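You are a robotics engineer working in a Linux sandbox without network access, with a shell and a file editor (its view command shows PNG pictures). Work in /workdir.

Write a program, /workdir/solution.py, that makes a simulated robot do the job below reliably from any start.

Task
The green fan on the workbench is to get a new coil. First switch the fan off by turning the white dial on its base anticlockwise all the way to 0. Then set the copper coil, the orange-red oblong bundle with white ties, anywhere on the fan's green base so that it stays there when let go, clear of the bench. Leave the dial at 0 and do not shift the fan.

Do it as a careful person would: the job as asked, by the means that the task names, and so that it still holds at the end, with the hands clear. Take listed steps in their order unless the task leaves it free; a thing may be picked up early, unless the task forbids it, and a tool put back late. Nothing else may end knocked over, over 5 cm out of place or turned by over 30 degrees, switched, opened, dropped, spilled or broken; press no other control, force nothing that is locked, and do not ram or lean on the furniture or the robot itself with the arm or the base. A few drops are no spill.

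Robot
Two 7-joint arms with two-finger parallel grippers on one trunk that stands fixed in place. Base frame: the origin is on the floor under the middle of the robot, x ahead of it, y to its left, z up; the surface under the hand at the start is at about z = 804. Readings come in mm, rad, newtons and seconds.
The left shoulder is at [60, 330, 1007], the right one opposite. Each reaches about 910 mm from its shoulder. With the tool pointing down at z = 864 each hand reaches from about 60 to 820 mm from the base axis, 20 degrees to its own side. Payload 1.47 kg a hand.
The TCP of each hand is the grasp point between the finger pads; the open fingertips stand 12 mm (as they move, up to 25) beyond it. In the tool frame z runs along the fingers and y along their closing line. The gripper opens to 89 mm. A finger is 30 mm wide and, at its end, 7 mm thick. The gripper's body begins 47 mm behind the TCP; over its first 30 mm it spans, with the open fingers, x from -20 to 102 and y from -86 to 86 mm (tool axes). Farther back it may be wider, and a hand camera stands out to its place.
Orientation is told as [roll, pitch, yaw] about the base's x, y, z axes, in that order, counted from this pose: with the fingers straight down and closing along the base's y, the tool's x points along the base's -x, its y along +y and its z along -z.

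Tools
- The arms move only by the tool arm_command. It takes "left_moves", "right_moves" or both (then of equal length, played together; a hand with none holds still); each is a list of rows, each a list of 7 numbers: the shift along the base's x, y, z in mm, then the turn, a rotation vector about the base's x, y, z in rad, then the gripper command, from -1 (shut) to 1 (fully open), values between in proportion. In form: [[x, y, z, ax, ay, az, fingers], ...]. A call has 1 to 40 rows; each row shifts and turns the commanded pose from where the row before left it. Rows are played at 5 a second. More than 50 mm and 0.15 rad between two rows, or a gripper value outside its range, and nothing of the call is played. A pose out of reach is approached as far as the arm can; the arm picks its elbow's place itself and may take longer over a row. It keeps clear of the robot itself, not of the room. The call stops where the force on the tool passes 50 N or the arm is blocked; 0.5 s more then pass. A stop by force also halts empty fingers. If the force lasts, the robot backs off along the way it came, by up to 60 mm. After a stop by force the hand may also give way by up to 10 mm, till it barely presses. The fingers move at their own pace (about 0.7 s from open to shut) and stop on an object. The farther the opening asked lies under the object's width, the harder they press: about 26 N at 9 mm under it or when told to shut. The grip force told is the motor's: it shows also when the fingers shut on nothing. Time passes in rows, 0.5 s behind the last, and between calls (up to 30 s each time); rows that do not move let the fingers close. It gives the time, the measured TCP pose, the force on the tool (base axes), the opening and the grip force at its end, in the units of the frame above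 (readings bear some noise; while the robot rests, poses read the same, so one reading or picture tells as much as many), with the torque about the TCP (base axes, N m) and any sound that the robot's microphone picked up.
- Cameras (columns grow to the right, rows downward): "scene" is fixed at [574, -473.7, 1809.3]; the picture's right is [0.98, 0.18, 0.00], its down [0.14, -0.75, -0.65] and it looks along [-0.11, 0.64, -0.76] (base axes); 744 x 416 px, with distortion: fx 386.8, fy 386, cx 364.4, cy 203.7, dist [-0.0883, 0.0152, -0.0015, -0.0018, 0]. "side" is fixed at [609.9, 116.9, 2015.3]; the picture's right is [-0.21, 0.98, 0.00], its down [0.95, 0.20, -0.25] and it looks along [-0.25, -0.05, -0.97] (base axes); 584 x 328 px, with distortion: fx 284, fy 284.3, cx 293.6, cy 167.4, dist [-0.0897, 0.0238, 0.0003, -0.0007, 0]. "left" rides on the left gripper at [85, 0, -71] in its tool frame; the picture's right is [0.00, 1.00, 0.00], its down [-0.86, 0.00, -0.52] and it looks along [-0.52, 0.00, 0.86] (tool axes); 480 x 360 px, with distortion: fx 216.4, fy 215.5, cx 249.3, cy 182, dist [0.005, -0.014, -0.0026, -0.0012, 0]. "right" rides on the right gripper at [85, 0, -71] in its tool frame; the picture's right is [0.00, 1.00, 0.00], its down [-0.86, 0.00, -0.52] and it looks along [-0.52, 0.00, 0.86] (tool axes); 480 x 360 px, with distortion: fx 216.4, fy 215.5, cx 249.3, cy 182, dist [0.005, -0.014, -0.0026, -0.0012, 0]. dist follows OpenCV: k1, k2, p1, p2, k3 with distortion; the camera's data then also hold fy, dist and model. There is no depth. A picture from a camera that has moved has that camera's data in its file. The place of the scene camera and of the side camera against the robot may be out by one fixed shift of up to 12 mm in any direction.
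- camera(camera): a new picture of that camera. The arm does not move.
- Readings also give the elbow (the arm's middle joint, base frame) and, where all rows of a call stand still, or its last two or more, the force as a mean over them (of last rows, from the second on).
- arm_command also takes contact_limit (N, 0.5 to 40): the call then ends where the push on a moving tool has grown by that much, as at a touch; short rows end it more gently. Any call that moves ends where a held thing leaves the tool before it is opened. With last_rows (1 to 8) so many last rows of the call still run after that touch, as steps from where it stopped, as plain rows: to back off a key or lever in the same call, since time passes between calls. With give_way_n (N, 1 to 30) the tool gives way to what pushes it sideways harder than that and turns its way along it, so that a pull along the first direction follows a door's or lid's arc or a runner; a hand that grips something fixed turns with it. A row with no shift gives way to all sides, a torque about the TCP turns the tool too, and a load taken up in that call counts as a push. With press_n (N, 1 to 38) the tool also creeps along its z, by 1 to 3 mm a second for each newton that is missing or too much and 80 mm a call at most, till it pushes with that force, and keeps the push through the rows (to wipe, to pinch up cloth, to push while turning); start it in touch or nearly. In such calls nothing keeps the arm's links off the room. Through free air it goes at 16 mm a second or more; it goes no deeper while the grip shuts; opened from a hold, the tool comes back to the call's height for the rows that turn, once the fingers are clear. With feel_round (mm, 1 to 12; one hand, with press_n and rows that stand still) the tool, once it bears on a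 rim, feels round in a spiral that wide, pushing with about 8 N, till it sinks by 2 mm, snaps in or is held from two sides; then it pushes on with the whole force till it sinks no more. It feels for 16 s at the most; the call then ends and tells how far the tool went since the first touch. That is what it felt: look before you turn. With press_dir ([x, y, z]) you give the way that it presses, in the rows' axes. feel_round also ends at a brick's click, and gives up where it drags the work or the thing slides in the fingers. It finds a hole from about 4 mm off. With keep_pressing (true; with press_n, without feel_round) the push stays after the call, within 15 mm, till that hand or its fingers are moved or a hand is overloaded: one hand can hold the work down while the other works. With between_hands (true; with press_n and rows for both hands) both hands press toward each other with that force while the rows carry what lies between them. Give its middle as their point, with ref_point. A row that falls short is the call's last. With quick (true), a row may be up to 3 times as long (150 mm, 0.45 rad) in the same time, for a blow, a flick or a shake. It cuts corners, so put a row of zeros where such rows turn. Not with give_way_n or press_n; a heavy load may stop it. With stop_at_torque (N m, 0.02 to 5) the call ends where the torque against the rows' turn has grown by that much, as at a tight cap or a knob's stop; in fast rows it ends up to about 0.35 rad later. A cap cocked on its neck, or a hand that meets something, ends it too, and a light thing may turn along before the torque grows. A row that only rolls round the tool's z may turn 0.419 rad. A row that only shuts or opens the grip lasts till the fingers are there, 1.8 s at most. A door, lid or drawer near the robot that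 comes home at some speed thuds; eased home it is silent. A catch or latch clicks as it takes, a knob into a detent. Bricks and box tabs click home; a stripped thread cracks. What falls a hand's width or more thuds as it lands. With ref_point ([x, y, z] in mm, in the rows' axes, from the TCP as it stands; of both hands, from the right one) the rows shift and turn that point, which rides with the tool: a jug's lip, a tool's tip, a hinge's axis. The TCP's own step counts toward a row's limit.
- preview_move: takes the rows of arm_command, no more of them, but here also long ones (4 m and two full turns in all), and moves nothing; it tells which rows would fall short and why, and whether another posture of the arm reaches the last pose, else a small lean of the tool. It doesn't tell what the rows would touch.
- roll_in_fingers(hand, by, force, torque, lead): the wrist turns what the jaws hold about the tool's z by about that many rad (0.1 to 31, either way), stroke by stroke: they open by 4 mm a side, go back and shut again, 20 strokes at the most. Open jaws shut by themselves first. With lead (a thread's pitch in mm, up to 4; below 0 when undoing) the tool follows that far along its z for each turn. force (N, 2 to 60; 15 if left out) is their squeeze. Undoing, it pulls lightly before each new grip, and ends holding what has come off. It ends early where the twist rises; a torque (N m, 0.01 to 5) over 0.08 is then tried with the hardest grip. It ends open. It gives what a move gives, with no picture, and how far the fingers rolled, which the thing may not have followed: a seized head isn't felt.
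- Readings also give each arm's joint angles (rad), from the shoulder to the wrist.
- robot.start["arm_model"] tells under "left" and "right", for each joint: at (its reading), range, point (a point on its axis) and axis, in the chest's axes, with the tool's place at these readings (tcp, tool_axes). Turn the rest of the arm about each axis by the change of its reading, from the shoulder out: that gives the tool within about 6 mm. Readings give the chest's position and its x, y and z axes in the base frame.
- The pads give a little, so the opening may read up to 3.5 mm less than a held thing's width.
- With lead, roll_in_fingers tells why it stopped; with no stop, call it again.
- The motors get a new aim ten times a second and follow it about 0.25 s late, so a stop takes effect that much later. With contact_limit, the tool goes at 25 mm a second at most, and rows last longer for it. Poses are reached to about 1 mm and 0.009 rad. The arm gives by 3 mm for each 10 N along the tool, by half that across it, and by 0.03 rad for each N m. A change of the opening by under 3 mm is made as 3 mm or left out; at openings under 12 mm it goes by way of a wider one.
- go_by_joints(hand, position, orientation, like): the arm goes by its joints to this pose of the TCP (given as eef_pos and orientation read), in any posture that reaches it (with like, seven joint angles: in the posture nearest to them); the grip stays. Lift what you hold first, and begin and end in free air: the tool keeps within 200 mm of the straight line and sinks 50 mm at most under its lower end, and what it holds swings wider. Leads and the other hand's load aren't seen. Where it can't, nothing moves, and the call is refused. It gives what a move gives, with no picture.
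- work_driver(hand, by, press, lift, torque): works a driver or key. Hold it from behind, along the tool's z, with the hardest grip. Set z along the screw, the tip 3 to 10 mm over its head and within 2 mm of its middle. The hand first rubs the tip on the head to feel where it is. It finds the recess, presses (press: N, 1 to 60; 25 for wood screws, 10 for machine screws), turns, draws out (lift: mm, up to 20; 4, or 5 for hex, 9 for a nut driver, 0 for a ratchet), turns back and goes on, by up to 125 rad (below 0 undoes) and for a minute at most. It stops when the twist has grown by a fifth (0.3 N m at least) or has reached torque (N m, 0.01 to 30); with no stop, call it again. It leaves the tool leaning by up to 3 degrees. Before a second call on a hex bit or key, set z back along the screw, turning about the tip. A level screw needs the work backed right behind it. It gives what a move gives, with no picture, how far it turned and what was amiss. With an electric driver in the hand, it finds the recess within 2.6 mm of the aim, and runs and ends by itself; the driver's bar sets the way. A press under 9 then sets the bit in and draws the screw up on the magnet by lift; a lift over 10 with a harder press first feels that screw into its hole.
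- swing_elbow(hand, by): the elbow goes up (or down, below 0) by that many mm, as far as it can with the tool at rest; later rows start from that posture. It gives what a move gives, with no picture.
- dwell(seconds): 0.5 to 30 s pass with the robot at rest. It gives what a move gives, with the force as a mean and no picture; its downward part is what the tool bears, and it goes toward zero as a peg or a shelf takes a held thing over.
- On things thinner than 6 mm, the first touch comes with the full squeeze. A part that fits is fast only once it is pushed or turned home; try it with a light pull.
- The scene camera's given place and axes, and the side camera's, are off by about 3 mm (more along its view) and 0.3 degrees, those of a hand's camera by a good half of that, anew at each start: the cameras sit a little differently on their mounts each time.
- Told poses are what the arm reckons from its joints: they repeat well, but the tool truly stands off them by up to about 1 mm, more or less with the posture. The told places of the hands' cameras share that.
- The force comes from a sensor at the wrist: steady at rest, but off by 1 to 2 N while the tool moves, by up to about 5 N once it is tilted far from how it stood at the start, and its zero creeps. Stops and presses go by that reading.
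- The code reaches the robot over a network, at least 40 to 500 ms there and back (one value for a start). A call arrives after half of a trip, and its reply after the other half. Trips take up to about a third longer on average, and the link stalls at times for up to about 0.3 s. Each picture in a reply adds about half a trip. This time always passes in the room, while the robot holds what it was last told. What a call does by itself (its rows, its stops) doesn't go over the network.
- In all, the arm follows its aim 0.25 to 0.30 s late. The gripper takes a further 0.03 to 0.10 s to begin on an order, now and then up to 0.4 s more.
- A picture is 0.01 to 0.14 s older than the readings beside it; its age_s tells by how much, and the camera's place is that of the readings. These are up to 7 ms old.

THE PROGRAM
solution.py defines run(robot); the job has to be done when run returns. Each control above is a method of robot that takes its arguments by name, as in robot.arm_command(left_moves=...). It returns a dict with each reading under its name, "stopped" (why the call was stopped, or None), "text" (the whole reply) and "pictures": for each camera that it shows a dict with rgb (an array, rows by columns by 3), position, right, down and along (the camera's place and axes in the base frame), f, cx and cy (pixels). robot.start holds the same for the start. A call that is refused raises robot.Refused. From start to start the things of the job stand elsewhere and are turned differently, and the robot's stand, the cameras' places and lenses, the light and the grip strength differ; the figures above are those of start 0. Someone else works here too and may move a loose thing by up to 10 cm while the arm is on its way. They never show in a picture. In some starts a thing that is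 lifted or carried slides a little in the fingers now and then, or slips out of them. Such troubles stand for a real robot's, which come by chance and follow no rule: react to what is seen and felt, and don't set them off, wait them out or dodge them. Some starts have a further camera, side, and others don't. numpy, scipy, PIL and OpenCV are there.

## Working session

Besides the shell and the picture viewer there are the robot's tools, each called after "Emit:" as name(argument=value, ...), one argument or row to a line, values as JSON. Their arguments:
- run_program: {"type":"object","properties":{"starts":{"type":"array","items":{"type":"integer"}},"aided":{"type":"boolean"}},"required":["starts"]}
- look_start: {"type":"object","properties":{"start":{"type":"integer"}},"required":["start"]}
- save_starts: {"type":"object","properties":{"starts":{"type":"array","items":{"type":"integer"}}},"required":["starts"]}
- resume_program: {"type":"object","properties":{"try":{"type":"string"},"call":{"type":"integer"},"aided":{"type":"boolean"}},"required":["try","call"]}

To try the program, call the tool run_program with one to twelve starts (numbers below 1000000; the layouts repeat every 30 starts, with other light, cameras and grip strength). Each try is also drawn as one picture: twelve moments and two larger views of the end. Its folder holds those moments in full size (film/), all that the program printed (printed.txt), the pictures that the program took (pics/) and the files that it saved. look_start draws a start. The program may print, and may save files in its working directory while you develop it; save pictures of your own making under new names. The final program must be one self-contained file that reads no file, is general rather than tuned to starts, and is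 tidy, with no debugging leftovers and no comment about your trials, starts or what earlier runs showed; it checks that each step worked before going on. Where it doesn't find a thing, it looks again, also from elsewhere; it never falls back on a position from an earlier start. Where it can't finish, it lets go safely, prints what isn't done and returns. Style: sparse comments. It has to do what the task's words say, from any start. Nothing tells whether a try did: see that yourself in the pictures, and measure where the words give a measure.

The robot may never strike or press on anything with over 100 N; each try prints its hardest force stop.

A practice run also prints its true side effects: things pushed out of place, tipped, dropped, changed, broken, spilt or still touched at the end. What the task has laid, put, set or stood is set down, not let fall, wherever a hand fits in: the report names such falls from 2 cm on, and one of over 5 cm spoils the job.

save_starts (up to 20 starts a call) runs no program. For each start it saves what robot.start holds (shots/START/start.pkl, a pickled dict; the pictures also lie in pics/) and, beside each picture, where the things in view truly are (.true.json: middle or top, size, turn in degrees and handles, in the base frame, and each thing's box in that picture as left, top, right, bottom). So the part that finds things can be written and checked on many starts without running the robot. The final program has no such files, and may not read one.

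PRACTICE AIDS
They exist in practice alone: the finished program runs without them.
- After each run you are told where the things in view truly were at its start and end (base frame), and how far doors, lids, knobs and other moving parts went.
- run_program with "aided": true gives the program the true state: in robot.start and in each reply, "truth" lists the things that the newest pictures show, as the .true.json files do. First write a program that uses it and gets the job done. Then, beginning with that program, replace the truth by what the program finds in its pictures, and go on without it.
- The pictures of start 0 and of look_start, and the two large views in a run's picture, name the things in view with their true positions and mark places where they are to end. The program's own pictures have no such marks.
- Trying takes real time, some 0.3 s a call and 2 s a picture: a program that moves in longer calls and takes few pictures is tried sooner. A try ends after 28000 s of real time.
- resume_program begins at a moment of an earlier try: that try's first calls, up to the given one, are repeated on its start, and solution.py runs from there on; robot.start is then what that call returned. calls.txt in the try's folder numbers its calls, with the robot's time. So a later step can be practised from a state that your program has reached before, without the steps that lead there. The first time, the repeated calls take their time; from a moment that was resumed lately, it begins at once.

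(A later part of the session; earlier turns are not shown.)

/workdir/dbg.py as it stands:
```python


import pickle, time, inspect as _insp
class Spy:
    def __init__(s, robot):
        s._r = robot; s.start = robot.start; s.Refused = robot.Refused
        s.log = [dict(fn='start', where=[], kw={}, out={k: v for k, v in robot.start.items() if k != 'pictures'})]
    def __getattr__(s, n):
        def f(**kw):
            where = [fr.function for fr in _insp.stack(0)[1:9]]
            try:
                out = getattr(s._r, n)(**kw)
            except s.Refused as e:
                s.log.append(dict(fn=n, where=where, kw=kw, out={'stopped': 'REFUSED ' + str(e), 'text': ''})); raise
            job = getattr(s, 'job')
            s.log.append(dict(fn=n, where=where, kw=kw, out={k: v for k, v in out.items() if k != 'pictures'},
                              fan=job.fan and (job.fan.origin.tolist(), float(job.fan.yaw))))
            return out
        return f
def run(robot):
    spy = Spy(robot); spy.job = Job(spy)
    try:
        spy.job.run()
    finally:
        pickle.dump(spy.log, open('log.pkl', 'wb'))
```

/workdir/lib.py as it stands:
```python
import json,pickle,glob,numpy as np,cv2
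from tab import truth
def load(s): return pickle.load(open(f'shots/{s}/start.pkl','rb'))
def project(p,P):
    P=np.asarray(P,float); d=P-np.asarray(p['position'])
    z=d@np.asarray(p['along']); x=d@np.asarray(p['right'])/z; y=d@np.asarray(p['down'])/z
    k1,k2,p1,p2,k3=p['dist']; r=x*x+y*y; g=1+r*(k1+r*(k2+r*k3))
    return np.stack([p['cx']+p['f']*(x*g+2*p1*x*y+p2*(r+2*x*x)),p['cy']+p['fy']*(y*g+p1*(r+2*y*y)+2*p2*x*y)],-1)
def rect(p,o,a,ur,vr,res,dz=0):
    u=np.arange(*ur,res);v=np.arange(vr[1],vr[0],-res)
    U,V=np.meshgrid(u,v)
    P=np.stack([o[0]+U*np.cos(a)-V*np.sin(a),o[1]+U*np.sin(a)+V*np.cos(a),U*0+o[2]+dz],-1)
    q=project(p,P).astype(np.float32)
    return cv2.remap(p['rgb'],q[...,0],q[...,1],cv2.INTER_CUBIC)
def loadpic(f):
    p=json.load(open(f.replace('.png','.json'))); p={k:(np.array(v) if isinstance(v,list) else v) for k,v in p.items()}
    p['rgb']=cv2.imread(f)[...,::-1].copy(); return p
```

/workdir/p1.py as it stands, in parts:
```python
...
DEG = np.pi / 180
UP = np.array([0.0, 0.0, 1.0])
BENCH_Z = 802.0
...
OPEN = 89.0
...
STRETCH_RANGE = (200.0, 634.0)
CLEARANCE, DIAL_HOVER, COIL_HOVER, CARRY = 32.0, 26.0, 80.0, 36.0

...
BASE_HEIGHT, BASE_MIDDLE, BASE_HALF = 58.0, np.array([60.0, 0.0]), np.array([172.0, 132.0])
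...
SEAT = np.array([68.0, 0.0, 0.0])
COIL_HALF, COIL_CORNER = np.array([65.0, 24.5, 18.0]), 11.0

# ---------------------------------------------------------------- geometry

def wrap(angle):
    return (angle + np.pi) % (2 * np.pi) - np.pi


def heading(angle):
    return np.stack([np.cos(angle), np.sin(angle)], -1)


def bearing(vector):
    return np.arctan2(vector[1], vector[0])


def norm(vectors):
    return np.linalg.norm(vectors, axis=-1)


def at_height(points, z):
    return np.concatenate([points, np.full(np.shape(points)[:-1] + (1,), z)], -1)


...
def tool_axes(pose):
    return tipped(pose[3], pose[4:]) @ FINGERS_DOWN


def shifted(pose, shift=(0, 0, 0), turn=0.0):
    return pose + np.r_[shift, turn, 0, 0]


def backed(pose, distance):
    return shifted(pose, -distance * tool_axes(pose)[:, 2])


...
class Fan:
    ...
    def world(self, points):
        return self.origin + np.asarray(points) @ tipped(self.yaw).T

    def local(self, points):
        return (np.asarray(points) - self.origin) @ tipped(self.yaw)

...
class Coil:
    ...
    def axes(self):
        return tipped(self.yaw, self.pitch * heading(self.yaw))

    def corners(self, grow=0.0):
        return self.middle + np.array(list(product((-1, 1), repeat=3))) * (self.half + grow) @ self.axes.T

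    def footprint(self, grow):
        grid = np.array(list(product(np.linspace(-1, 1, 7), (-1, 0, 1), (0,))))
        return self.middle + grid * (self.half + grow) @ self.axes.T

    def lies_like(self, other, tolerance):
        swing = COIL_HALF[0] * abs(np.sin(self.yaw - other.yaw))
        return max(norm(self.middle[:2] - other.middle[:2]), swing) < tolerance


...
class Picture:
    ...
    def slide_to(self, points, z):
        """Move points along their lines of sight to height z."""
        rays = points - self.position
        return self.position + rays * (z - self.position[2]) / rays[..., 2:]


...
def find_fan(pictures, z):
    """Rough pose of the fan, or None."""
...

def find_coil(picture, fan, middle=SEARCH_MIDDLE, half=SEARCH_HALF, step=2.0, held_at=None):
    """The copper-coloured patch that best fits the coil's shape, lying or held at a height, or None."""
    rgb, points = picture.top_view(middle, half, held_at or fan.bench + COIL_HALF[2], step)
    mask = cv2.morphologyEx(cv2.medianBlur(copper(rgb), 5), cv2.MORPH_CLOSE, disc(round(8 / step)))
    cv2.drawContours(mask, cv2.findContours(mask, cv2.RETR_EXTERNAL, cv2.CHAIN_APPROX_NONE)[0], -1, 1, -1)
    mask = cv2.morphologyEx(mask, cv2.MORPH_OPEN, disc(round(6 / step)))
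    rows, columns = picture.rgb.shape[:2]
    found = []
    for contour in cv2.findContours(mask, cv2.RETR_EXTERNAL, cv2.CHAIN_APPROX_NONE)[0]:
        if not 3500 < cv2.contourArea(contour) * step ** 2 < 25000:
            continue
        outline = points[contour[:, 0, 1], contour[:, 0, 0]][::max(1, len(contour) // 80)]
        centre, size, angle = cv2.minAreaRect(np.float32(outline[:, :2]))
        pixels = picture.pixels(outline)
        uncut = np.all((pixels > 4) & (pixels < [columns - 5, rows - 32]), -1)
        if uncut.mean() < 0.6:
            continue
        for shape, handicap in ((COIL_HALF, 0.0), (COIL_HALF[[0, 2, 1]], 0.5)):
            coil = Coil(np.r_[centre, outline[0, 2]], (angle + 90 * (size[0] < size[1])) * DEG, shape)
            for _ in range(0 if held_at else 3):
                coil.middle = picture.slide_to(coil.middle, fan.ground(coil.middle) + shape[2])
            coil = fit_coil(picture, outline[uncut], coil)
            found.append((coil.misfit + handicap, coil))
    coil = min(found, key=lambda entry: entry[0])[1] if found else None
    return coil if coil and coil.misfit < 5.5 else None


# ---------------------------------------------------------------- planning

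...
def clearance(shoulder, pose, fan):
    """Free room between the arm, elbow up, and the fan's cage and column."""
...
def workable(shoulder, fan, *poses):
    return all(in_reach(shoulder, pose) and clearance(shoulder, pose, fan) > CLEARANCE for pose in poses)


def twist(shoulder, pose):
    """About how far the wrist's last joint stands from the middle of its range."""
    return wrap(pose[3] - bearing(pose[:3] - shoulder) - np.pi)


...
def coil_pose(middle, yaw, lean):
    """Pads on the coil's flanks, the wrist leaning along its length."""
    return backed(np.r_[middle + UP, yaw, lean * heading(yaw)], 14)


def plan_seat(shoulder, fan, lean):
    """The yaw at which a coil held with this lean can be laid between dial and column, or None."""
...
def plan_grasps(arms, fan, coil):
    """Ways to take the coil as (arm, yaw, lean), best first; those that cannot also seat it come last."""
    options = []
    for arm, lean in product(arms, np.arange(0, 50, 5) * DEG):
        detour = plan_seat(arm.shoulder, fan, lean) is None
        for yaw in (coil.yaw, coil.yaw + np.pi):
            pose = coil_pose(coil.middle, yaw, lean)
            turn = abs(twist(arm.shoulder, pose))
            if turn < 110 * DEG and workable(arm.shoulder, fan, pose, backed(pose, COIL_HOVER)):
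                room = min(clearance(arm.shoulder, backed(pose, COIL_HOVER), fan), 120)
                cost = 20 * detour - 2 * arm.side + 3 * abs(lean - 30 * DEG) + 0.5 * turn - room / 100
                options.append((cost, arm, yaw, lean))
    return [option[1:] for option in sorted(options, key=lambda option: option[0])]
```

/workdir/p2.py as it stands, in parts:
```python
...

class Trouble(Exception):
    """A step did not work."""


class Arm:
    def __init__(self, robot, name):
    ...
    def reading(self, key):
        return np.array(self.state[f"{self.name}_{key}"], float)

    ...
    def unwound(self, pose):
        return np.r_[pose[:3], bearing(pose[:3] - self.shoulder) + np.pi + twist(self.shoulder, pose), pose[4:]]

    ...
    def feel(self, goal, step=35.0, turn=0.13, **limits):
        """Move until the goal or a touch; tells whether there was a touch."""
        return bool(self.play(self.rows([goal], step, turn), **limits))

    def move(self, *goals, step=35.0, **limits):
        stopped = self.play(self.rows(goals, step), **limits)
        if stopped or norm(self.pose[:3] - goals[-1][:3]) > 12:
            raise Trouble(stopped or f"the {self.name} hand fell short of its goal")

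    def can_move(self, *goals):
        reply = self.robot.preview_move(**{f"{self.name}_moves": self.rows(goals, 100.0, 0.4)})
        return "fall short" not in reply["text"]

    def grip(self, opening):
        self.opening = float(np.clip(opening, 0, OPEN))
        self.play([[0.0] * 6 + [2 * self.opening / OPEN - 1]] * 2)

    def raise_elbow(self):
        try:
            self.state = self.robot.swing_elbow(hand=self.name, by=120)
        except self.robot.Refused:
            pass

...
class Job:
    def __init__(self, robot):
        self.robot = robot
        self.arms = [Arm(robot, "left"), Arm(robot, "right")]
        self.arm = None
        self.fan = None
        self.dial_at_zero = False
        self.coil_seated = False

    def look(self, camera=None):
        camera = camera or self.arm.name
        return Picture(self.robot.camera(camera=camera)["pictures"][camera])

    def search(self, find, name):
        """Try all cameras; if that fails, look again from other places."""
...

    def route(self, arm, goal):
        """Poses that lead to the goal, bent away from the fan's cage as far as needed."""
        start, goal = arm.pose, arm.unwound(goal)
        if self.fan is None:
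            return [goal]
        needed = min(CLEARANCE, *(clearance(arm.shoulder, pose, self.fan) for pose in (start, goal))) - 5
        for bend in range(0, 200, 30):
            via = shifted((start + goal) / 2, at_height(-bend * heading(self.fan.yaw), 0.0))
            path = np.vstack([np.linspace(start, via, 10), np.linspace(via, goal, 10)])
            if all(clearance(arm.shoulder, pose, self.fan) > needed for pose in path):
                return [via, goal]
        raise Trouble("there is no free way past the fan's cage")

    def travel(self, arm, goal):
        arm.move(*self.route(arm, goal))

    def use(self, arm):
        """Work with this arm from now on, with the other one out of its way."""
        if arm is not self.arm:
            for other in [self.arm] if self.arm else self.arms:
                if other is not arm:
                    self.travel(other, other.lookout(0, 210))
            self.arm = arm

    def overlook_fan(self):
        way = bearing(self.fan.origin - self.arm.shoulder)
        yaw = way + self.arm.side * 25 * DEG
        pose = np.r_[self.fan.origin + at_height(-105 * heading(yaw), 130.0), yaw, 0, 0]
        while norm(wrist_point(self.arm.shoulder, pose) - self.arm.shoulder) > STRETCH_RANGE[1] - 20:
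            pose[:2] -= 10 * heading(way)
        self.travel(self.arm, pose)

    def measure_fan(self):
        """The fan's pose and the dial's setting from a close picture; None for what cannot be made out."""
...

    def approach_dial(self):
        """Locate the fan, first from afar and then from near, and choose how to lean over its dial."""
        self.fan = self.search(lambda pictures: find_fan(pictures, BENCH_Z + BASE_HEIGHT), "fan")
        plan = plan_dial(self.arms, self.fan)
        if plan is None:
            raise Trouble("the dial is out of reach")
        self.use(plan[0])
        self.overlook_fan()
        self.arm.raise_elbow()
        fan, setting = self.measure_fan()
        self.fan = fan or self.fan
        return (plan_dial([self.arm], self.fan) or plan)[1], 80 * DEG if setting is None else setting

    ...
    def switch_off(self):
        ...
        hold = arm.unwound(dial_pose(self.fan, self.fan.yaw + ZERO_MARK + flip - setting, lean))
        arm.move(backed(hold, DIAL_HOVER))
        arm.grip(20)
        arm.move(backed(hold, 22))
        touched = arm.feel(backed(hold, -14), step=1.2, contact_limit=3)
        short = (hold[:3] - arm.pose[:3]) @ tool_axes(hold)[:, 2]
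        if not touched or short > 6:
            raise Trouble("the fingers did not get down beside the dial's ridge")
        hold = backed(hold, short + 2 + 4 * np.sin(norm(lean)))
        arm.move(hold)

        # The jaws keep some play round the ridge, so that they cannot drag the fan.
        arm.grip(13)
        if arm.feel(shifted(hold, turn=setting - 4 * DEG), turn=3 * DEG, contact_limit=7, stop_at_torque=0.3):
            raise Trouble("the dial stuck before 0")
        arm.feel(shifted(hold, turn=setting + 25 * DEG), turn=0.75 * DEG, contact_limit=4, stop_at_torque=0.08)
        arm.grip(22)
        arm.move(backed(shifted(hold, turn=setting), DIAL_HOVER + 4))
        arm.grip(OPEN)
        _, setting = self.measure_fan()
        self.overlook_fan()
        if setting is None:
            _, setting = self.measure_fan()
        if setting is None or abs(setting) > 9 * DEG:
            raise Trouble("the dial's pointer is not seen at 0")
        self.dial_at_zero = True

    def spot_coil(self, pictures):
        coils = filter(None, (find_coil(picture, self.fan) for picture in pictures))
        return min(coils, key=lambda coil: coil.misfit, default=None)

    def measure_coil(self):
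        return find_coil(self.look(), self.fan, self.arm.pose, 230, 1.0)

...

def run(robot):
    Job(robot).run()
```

```bash
cd /workdir; python3 - <<'E'
s=open('p1.py').read()
s=s.replace('''    coil = min(found, key=lambda entry: entry[0])[1] if found else None
    return coil if coil and coil.misfit < 5.5 else None
''','''    misfit, coil = min(found, key=lambda entry: entry[0], default=(np.inf, None))
    if misfit > 5.5:
        return None
    return coil if held_at else settled(coil, picture, fan)
''')
s=s.replace('''def find_coil(''','''def settled(coil, picture, fan):
    """Size alone tells distance poorly, so take the coil's height mainly from what it lies on."""
    ground = fan.ground(coil.middle + np.outer(np.linspace(-1, 1, 7), coil.half[0] * coil.axes[:, 0]))
    rest = (ground + ground[::-1]).max() / 2 + coil.half[2]
    on_fan = ground.max() > fan.bench
    z = np.clip(coil.middle[2], rest - 4 * on_fan, rest + 10 * on_fan)
    return replace(coil, middle=picture.slide_to(coil.middle, z), pitch=coil.pitch * on_fan)


def find_coil(''')
s=s.replace('''    """Ways to take the coil as (arm, yaw, lean), best first; those that cannot also seat it come last."""
    options = []
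    for arm, lean in product(arms, np.arange(0, 50, 5) * DEG):
        detour = plan_seat(arm.shoulder, fan, lean) is None
''','''    """Ways to take the coil as (arm, yaw, lean, yaw to seat it or None), best first."""
    options = []
    for arm, lean in product(arms, np.arange(0, 50, 5) * DEG):
        seat_yaw = plan_seat(arm.shoulder, fan, lean)
''').replace('''cost = 20 * detour - 2 * arm.side + 3 * abs(lean - 30 * DEG) + 0.5 * turn - room / 100
                options.append((cost, arm, yaw, lean))''','''cost = 20 * (seat_yaw is None) - 2 * arm.side + 3 * abs(lean - 30 * DEG) + 0.5 * turn - room / 100
                options.append((cost, arm, yaw, lean, seat_yaw))''')
s+='''

def plan_stopover(arms, arm, fan, lean, home):
    """Place and yaw near the coil's first place at which to put it down for a better grasp, or None."""
    toward_fan = at_height(heading(bearing(fan.origin - home.middle)), 0.0)
    choices = product(range(0, 120, 30), np.arange(-90, 91, 15) * DEG, (0, np.pi))
    for shift, turn, flip in sorted(choices, key=lambda choice: choice[0] + COIL_HALF[0] * abs(choice[1])):
        coil = replace(home, middle=home.middle + shift * toward_fan, yaw=home.yaw + turn + flip)
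        pose = coil_pose(coil.middle, coil.yaw, lean)
        if (fan.ground(coil.footprint(30)).max() == fan.bench and abs(twist(arm.shoulder, pose)) < 125 * DEG
                and workable(arm.shoulder, fan, pose, backed(pose, COIL_HOVER))
                and any(grasp[3] is not None for grasp in plan_grasps(arms, fan, coil))):
            return at_height(coil.middle[:2], fan.bench), coil.yaw
    return None
'''
open('p1.py','w').write(s)

s=open('p2.py').read()
s=s.replace('''        self.dial_at_zero = False
        self.coil_seated = False

''','''        self.coil_home = None
        self.dial_at_zero = False
        self.coil_laid = False
        self.coil_seated = False

''')
s=s.replace('''    def approach_dial(self):
        """Locate the fan, first from afar and then from near, and choose how to lean over its dial."""
        self.fan = self.search(lambda pictures: find_fan(pictures, BENCH_Z + BASE_HEIGHT), "fan")
''','''    def spot_fan(self, pictures):
        fan = find_fan(pictures, BENCH_Z + BASE_HEIGHT)
        if fan and not self.coil_home:
            self.coil_home = best_coil(pictures, fan)
        return fan

    def approach_dial(self):
        """Locate the fan, first from afar and then from near, and choose how to lean over its dial."""
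        self.fan = self.search(self.spot_fan, "fan")
''')
s=s.replace('''        hold = backed(hold, short + 2 + 4 * np.sin(norm(lean)))
        arm.move(hold)
''','''        rise = (short + 2 + 3 * np.sin(norm(lean))) * -tool_axes(hold)[:, 2]
        self.fan.origin += rise
        hold = shifted(hold, rise)
        arm.move(hold)
''')
s=s.replace("turn=setting + 25 * DEG), turn=0.75 * DEG","turn=setting + 9 * DEG), turn=0.6 * DEG")
s=s.replace('''        self.dial_at_zero = True

    def spot_coil(self, pictures):
        coils = filter(None, (find_coil(picture, self.fan) for picture in pictures))
        return min(coils, key=lambda coil: coil.misfit, default=None)
''','''        self.dial_at_zero = True
''')
a=s.index('    def measure_coil');b=s.index('def run(robot)')
s=s[:a]+'''    def search_coil(self):
        return self.search(lambda pictures: best_coil(pictures, self.fan), "coil")

    def measure_coil(self, held_at=None):
        return find_coil(self.look(), self.fan, self.arm.pose, 240, 1.0, held_at)

    def hover_over(self, coil):
        for arm, yaw, lean, seat_yaw in plan_grasps(self.arms, self.fan, coil):
            grasp = arm.unwound(coil_pose(coil.middle, yaw, lean))
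            hover = backed(grasp, COIL_HOVER)
            self.use(arm)
            route = self.route(arm, hover)
            if route and arm.can_move(*route, grasp):
                arm.move(*route)
                if norm(arm.pose[:3] - hover[:3]) > 2:
                    arm.move(hover)
                return grasp, seat_yaw
        raise Trouble("the coil is out of reach")

    def reach_round_coil(self):
        """Bring the open fingers down either side of the coil, following it if it has been moved."""
        coil = None
        for _ in range(6):
            aim = coil or self.search_coil()
            grasp, seat_yaw = self.hover_over(aim)
            coil = self.measure_coil()
            if coil and coil.lies_like(aim, 4):
                break
        else:
            raise Trouble("the coil is not where the cameras put it")
        arm = self.arm
        self.coil_home = self.coil_home or coil
        grasp = arm.unwound(coil_pose(coil.middle, grasp[3] + wrap(2 * (coil.yaw - grasp[3])) / 2, norm(grasp[4:])))
        cramped = self.fan.ground(coil.middle + np.outer([-45, 45], coil.axes[:, 1])).max() > self.fan.bench
        arm.grip(2 * coil.half[1] + (12 if cramped else 20))
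        if arm.feel(grasp, step=4, contact_limit=4):
            arm.move(backed(arm.pose, 4))
        seen = self.measure_coil(coil.middle[2])
        if arm.pose[2] - grasp[2] > 29 or not (seen and seen.lies_like(coil, 12)):
            raise Trouble("the coil is not between the fingers")
        return coil, seen, seat_yaw if arm.pose[2] - grasp[2] < 15 else None

    def check_hold(self):
        if not self.arm.holds_coil():
            raise Trouble("the coil is not in the fingers")

    def lift_coil(self, coil, seen):
        """Grip and lift the coil, and check by weight and by sight that it came along."""
        arm = self.arm
        unloaded = arm.reading("wrist_force")[2]
        arm.grip(0)
        self.check_hold()
        arm.move(shifted(arm.pose, LIFT * UP), step=10)
        self.check_hold()
        held = self.measure_coil(coil.middle[2] + LIFT)
        sag = held and seen.middle[2] + LIFT - held.middle[2]
        if held is None or sag > 12 or unloaded - arm.reading("wrist_force")[2] < 0.8:
            raise Trouble("the coil slid in the fingers")
        return replace(coil, middle=coil.middle + (LIFT - max(sag - 3, 0)) * UP)

    def lay_coil(self, coil, place, yaw):
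        """Carry the held coil low over the ground, lower it until it bears and let go."""
        arm, start = self.arm, self.arm.pose
        laid = arm.unwound(coil_pose(place + coil.half[2] * UP, yaw, norm(start[4:])))
        hang = start[2] - coil.corners()[:, 2].min()
        count = int(max(norm(laid[:2] - start[:2]) / 16, abs(laid[3] - start[3]) / 0.07)) + 2
        path = np.linspace(start, laid, count)[1:]
        for pose, middle in zip(path, np.linspace(coil.middle, place, count)[1:]):
            pose[2] = self.fan.ground(Coil(middle, pose[3], coil.half).footprint(25)).max() + CARRY + hang
        arm.move(*bent_clear(arm.shoulder, self.fan, path), step=20)
        self.check_hold()
        touched = arm.feel(shifted(laid, -12 * UP), step=2.5, contact_limit=4)
        self.check_hold()
        if touched and arm.pose[2] > laid[2] + 4:
            # One end bears first if the coil hangs askew; a firmer push lays it flat.
            arm.feel(shifted(laid, -12 * UP), step=1, contact_limit=11)
            self.check_hold()
        if not touched:
            raise Trouble("the coil found no support")
        arm.grip(arm.reading("width") + 13)
        arm.move(backed(arm.pose, 70), step=12)
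        arm.grip(OPEN)

    def seat_coil(self):
        self.coil_laid = self.coil_seated = False
        coil, seen, seat_yaw = self.reach_round_coil()
        target = self.fan.world(SEAT), seat_yaw
        if seat_yaw is None:
            target = plan_stopover(self.arms, self.arm, self.fan, norm(self.arm.pose[4:]), self.coil_home)
            if target is None:
                raise Trouble("no grasp lets the coil be laid on the base")
        self.lay_coil(self.lift_coil(coil, seen), *target)
        self.coil_laid = seat_yaw is not None

    def let_go(self):
        """Set down whatever is held, then draw the hand out."""
        arm = self.arm
        if arm is None or arm.opening == OPEN:
            return
        if arm.holds_coil():
            arm.feel(shifted(arm.pose, (self.fan.bench + 26 - arm.pose[2]) * UP), step=3, contact_limit=4)
        if arm.opening < 20:
            arm.grip(arm.reading("width") + 12)
        arm.feel(backed(arm.pose, 55), step=12)
        arm.grip(OPEN)

    def inspect(self):
        """See where the fan stands, whether its dial is still at 0 and whether the coil lies on its flat top."""
        self.overlook_fan()
        fan, setting = self.measure_fan()
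        if fan and norm(fan.origin[:2] - self.fan.origin[:2]) > 18:
            self.fan = Fan(at_height(fan.origin[:2], self.fan.origin[2]), fan.yaw)
        if setting is not None and abs(setting) > 15 * DEG:
            self.dial_at_zero = False
        coil = (self.coil_laid and self.measure_coil()) or self.search_coil()
        self.coil_seated = bool(np.all(np.abs(self.fan.local(coil.middle) - SEAT)[:2] < [30, 35]))

    def attempt(self, *steps):
        try:
            for step in steps:
                step()
        except (Trouble, self.robot.Refused) as trouble:
            print(f"Setback: {trouble}")

    def run(self):
        try:
            for _ in range(12):
                if not self.dial_at_zero:
                    self.attempt(self.let_go, self.switch_off)
                if self.dial_at_zero:
                    self.attempt(self.let_go, self.seat_coil)
                    self.attempt(self.let_go, self.inspect)
                if self.dial_at_zero and self.coil_laid and self.coil_seated:
                    break
        finally:
            self.attempt(self.let_go, lambda: self.use(None))
            print("The dial is at 0." if self.dial_at_zero else "Not done: the dial is not at 0.")
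            print("The coil lies on the fan's base." if self.coil_seated else "Not done: the coil is not on the base.")


'''+s[b:]
s=s.replace('''    def raise_elbow(self):''','''    def holds_coil(self):
        return self.opening == 0 and 28 < self.reading("width") < 58

    def raise_elbow(self):''')
a=s.index('    def route(self');b=s.index('    def use(self')
s=s[:a]+'''    def route(self, arm, goal):
        """Poses that lead to the goal clear of the fan's cage, or None."""
        start, goal = arm.pose, arm.unwound(goal)
        if self.fan is None:
            return [goal]
        count = int(max(norm(goal[:3] - start[:3]) / 30, abs(goal[3] - start[3]) / 0.24)) + 2
        try:
            return list(bent_clear(arm.shoulder, self.fan, np.linspace(start, goal, count))[1:])
        except Trouble:
            return None

    def travel(self, arm, goal):
        route = self.route(arm, goal)
        if route is None:
            raise Trouble("there is no free way past the fan's cage")
        arm.move(*route)

'''+s[b:]
s=s.replace('''class Trouble(Exception):
    """A step did not work."""


''','')
open('p2.py','w').write(s)

s=open('p1.py').read()
s=s.replace('''# ---------------------------------------------------------------- geometry''','''class Trouble(Exception):
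    """A step did not work."""


# ---------------------------------------------------------------- geometry''')
s=s.replace('''# ---------------------------------------------------------------- planning''','''def best_coil(pictures, fan):
    coils = filter(None, (find_coil(picture, fan) for picture in pictures))
    return min(coils, key=lambda coil: coil.misfit, default=None)


# ---------------------------------------------------------------- planning''')
s=s.replace('''def twist(''','''def bent_clear(shoulder, fan, path):
    """The path, bowed away from the fan's cage as far as the arm needs."""
    needed = min(CLEARANCE, clearance(shoulder, path[0], fan), clearance(shoulder, path[-1], fan)) - 6
    bow = np.outer(np.sin(np.linspace(0, np.pi, len(path))), np.r_[-heading(fan.yaw), 0, 0, 0, 0])
    for depth in range(0, 200, 20):
        if all(clearance(shoulder, pose, fan) > needed for pose in path + depth * bow):
            return path + depth * bow
    raise Trouble("there is no free way past the fan's cage")


def twist(''')
s=s.replace("CLEARANCE, DIAL_HOVER, COIL_HOVER, CARRY = 32.0, 26.0, 80.0, 36.0","CLEARANCE, DIAL_HOVER, COIL_HOVER, LIFT, CARRY = 32.0, 26.0, 80.0, 28.0, 35.0")
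open('p1.py','w').write(s)
E
cat p1.py p2.py dbg.py > solution.py; python3 -c "import solution"; python3 t1.py | grep -v True | tail -n 8
```

```text
33 [-5.1 -4.2 12.5  1.1]
57 [-9.  -5.4 13.5  2.1]
[-1.3 -1.7  4.3  0.4] [4.  2.8 5.1 1.7] [11.9  8.1 14.9  4.1] 0.5473249912261963
scene 100 [-2.6  0.1  0.3  0.9  1.1 18. ] [6.9 6.1 0.5 2.9 0.4 0. ] [22.1 20.4  1.  10.1  3.6 18. ]
right 100 [-1.  -2.2  0.5 -0.2  1.  18.2] [2.1 2.4 1.2 1.5 0.3 1.1] [ 6.4 10.1  7.5  4.2  2.4 24.5]
left 99 [-2.1 -1.   0.3 -0.4  1.1 18. ] [2.5 2.8 0.5 2.5 0.3 0. ] [ 9.2  8.6  1.   6.5  2.1 18. ]
side 100 [-0.7 -0.9  0.3  0.1  1.4 18. ] [5.6 5.6 0.5 1.1 0.7 0. ] [14.4 12.6  1.   3.5  5.2 18. ]
left none 1 [22.] [0.] [22]
```

Emit:
run_program(
  starts=[23,20,26,12],
  aided=true,
)

```text
start 23: the program ran to its end; ended at 146 s after 81 calls; force stops 0; side effects: none; picture: runs/009_start23/film.png
truly, at the start (base frame, mm): fan speed dial middle [418.0, 139.0, 876.0], turned to 80.0 degrees (shut 0.0, open 120.0); copper coil middle [364.0, -141.0, 827.0], turned 167.0 degrees; floor fan middle [482.0, 167.0, 1009.0], turned 89.0 degrees; fan rotor middle [582.0, 155.0, 1344.0], turned to 45308.4 degrees (shut 0.0, open 360.0); fan head middle [629.0, 210.0, 1312.0], turned to -0.2 degrees (shut 0.0, open -24.0)
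truly, at the end (base frame, mm): fan speed dial middle [418.0, 139.0, 876.0], turned to 0.0 degrees (shut 0.0, open 120.0); copper coil middle [479.0, 169.0, 885.0], turned -133.0 degrees; floor fan middle [482.0, 167.0, 1009.0], turned 89.0 degrees; fan rotor middle [582.0, 155.0, 1344.0], turned to 295697.7 degrees (shut 0.0, open 360.0); fan head middle [629.0, 210.0, 1312.0], turned to -0.2 degrees (shut 0.0, open -24.0)
truly, parts that move: fan speed dial turns from 0 (shut) to 120 (open) degrees: 80 at the start, -0 to 80 on the way, 0 at the end; fan rotor turns from 0 (shut) to 360 (open) degrees: 45308.4 at the start, 45308.4 to 295698 on the way, 295698 at the end; fan head turns from 0 (shut) to -24 (open) degrees: -0.2 at the start, -0.2 to -0.2 on the way, -0.2 at the end; left bench drawer slides from 0 (shut) to 320 (open) mm: 0 at the start, 0 to 0 on the way, 0 at the end; middle bench drawer slides from 0 (shut) to 320 (open) mm: 0 at the start, 0 to 0 on the way, 0 at the end
Setback: stopped in row 7 (left hand): the held thing left the tool; the commanded pose is now the measured one
The dial is at 0.
The coil lies on the fan's base.

start 20: the program ran to its end; ended at 431 s after 315 calls; force stops 0; side effects: none; picture: runs/009_start20/film.png
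truly, at the start (base frame, mm): fan speed dial middle [520.0, 72.0, 874.0], turned to 80.0 degrees (shut 0.0, open 120.0); copper coil middle [486.0, -205.0, 825.0], turned -172.0 degrees; floor fan middle [587.0, 90.0, 1007.0], turned 80.0 degrees; fan rotor middle [685.0, 64.0, 1343.0], turned to 45188.0 degrees (shut 0.0, open 360.0); fan head middle [739.0, 112.0, 1310.0], turned to -0.2 degrees (shut 0.0, open -24.0)
truly, at the end (base frame, mm): fan speed dial middle [520.0, 72.0, 874.0], turned to 0.0 degrees (shut 0.0, open 120.0); copper coil middle [589.0, 90.0, 883.0], turned -142.0 degrees; floor fan middle [587.0, 90.0, 1007.0], turned 80.0 degrees
truly, parts that move: fan speed dial turns from 0 (shut) to 120 (open) degrees: 80 at the start, 0 to 80 on the way, 0 at the end; fan rotor turns from 0 (shut) to 360 (open) degrees: 45188 at the start, 45188 to 273970 on the way, 273970 at the end; fan head turns from 0 (shut) to -24 (open) degrees: -0.2 at the start, -0.2 to -0.2 on the way, -0.2 at the end; left bench drawer slides from 0 (shut) to 320 (open) mm: 0 at the start, 0 to 0 on the way, 0 at the end
Setback: the coil slid in the fingers
Setback: the coil slid in the fingers
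Setback: the coil slid in the fingers
Setback: the coil slid in the fingers
Setback: the coil slid in the fingers
Setback: the coil slid in the fingers
Setback: the coil slid in the fingers
Setback: the coil slid in the fingers
Setback: the coil slid in the fingers
Setback: the coil slid in the fingers
The dial is at 0.
The coil lies on the fan's base.

start 26: the program ran to its end; ended at 97 s after 52 calls; force stops 0; side effects: none; picture: runs/009_start26/film.png
truly, at the start (base frame, mm): fan speed dial middle [604.0, 120.0, 866.0], turned to 80.0 degrees (shut 0.0, open 120.0); copper coil middle [465.0, -136.0, 817.0], turned 43.0 degrees; floor fan middle [625.0, 186.0, 999.0], turned 138.0 degrees; fan rotor middle [699.0, 254.0, 1334.0], turned to 45188.0 degrees (shut 0.0, open 360.0); fan head middle [689.0, 325.0, 1302.0], turned to -0.2 degrees (shut 0.0, open -24.0)
truly, at the end (base frame, mm): fan speed dial middle [604.0, 120.0, 866.0], turned to 0.0 degrees (shut 0.0, open 120.0); copper coil middle [622.0, 187.0, 875.0], turned 96.0 degrees; floor fan middle [625.0, 186.0, 999.0], turned 138.0 degrees; fan head middle [689.0, 325.0, 1302.0], turned to -0.2 degrees (shut 0.0, open -24.0); fan rotor middle [699.0, 254.0, 1334.0], turned to 266661.4 degrees (shut 0.0, open 360.0)
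truly, parts that move: fan speed dial turns from 0 (shut) to 120 (open) degrees: 80 at the start, -0 to 80 on the way, 0 at the end; fan rotor turns from 0 (shut) to 360 (open) degrees: 45188 at the start, 45188 to 266661 on the way, 266661 at the end; fan head turns from 0 (shut) to -24 (open) degrees: -0.2 at the start, -0.2 to -0.2 on the way, -0.2 at the end; left bench drawer slides from 0 (shut) to 320 (open) mm: 0 at the start, 0 to 0 on the way, 0 at the end; middle bench drawer slides from 0 (shut) to 320 (open) mm: 0 at the start, 0 to 0 on the way, 0 at the end
The dial is at 0.
The coil lies on the fan's base.

start 12: the program ran to its end; ended at 94 s after 52 calls; force stops 0; side effects: none; picture: runs/009_start12/film.png
truly, at the start (base frame, mm): fan speed dial middle [450.0, 113.0, 865.0], turned to 80.0 degrees (shut 0.0, open 120.0); copper coil middle [423.0, -186.0, 816.0], turned -49.0 degrees; floor fan middle [497.0, 164.0, 998.0], turned 112.0 degrees; fan rotor middle [594.0, 193.0, 1333.0], turned to 45549.1 degrees (shut 0.0, open 360.0); fan head middle [614.0, 262.0, 1301.0], turned to -0.2 degrees (shut 0.0, open -24.0)
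truly, at the end (base frame, mm): fan speed dial middle [450.0, 113.0, 865.0], turned to 0.0 degrees (shut 0.0, open 120.0); copper coil middle [489.0, 168.0, 874.0], turned -109.0 degrees; floor fan middle [497.0, 164.0, 998.0], turned 112.0 degrees; fan head middle [614.0, 262.0, 1301.0], turned to -0.2 degrees (shut 0.0, open -24.0); fan rotor middle [594.0, 193.0, 1333.0], turned to 259897.7 degrees (shut 0.0, open 360.0)
truly, parts that move: fan speed dial turns from 0 (shut) to 120 (open) degrees: 80 at the start, 0 to 80 on the way, 0 at the end; fan rotor turns from 0 (shut) to 360 (open) degrees: 45549.1 at the start, 45549.1 to 259898 on the way, 259898 at the end; fan head turns from 0 (shut) to -24 (open) degrees: -0.2 at the start, -0.2 to -0.2 on the way, -0.2 at the end; left bench drawer slides from 0 (shut) to 320 (open) mm: 0 at the start, 0 to 0 on the way, 0 at the end; middle bench drawer slides from 0 (shut) to 320 (open) mm: 0 at the start, 0 to 0 on the way, 0 at the end
The dial is at 0.
The coil lies on the fan's base.
```

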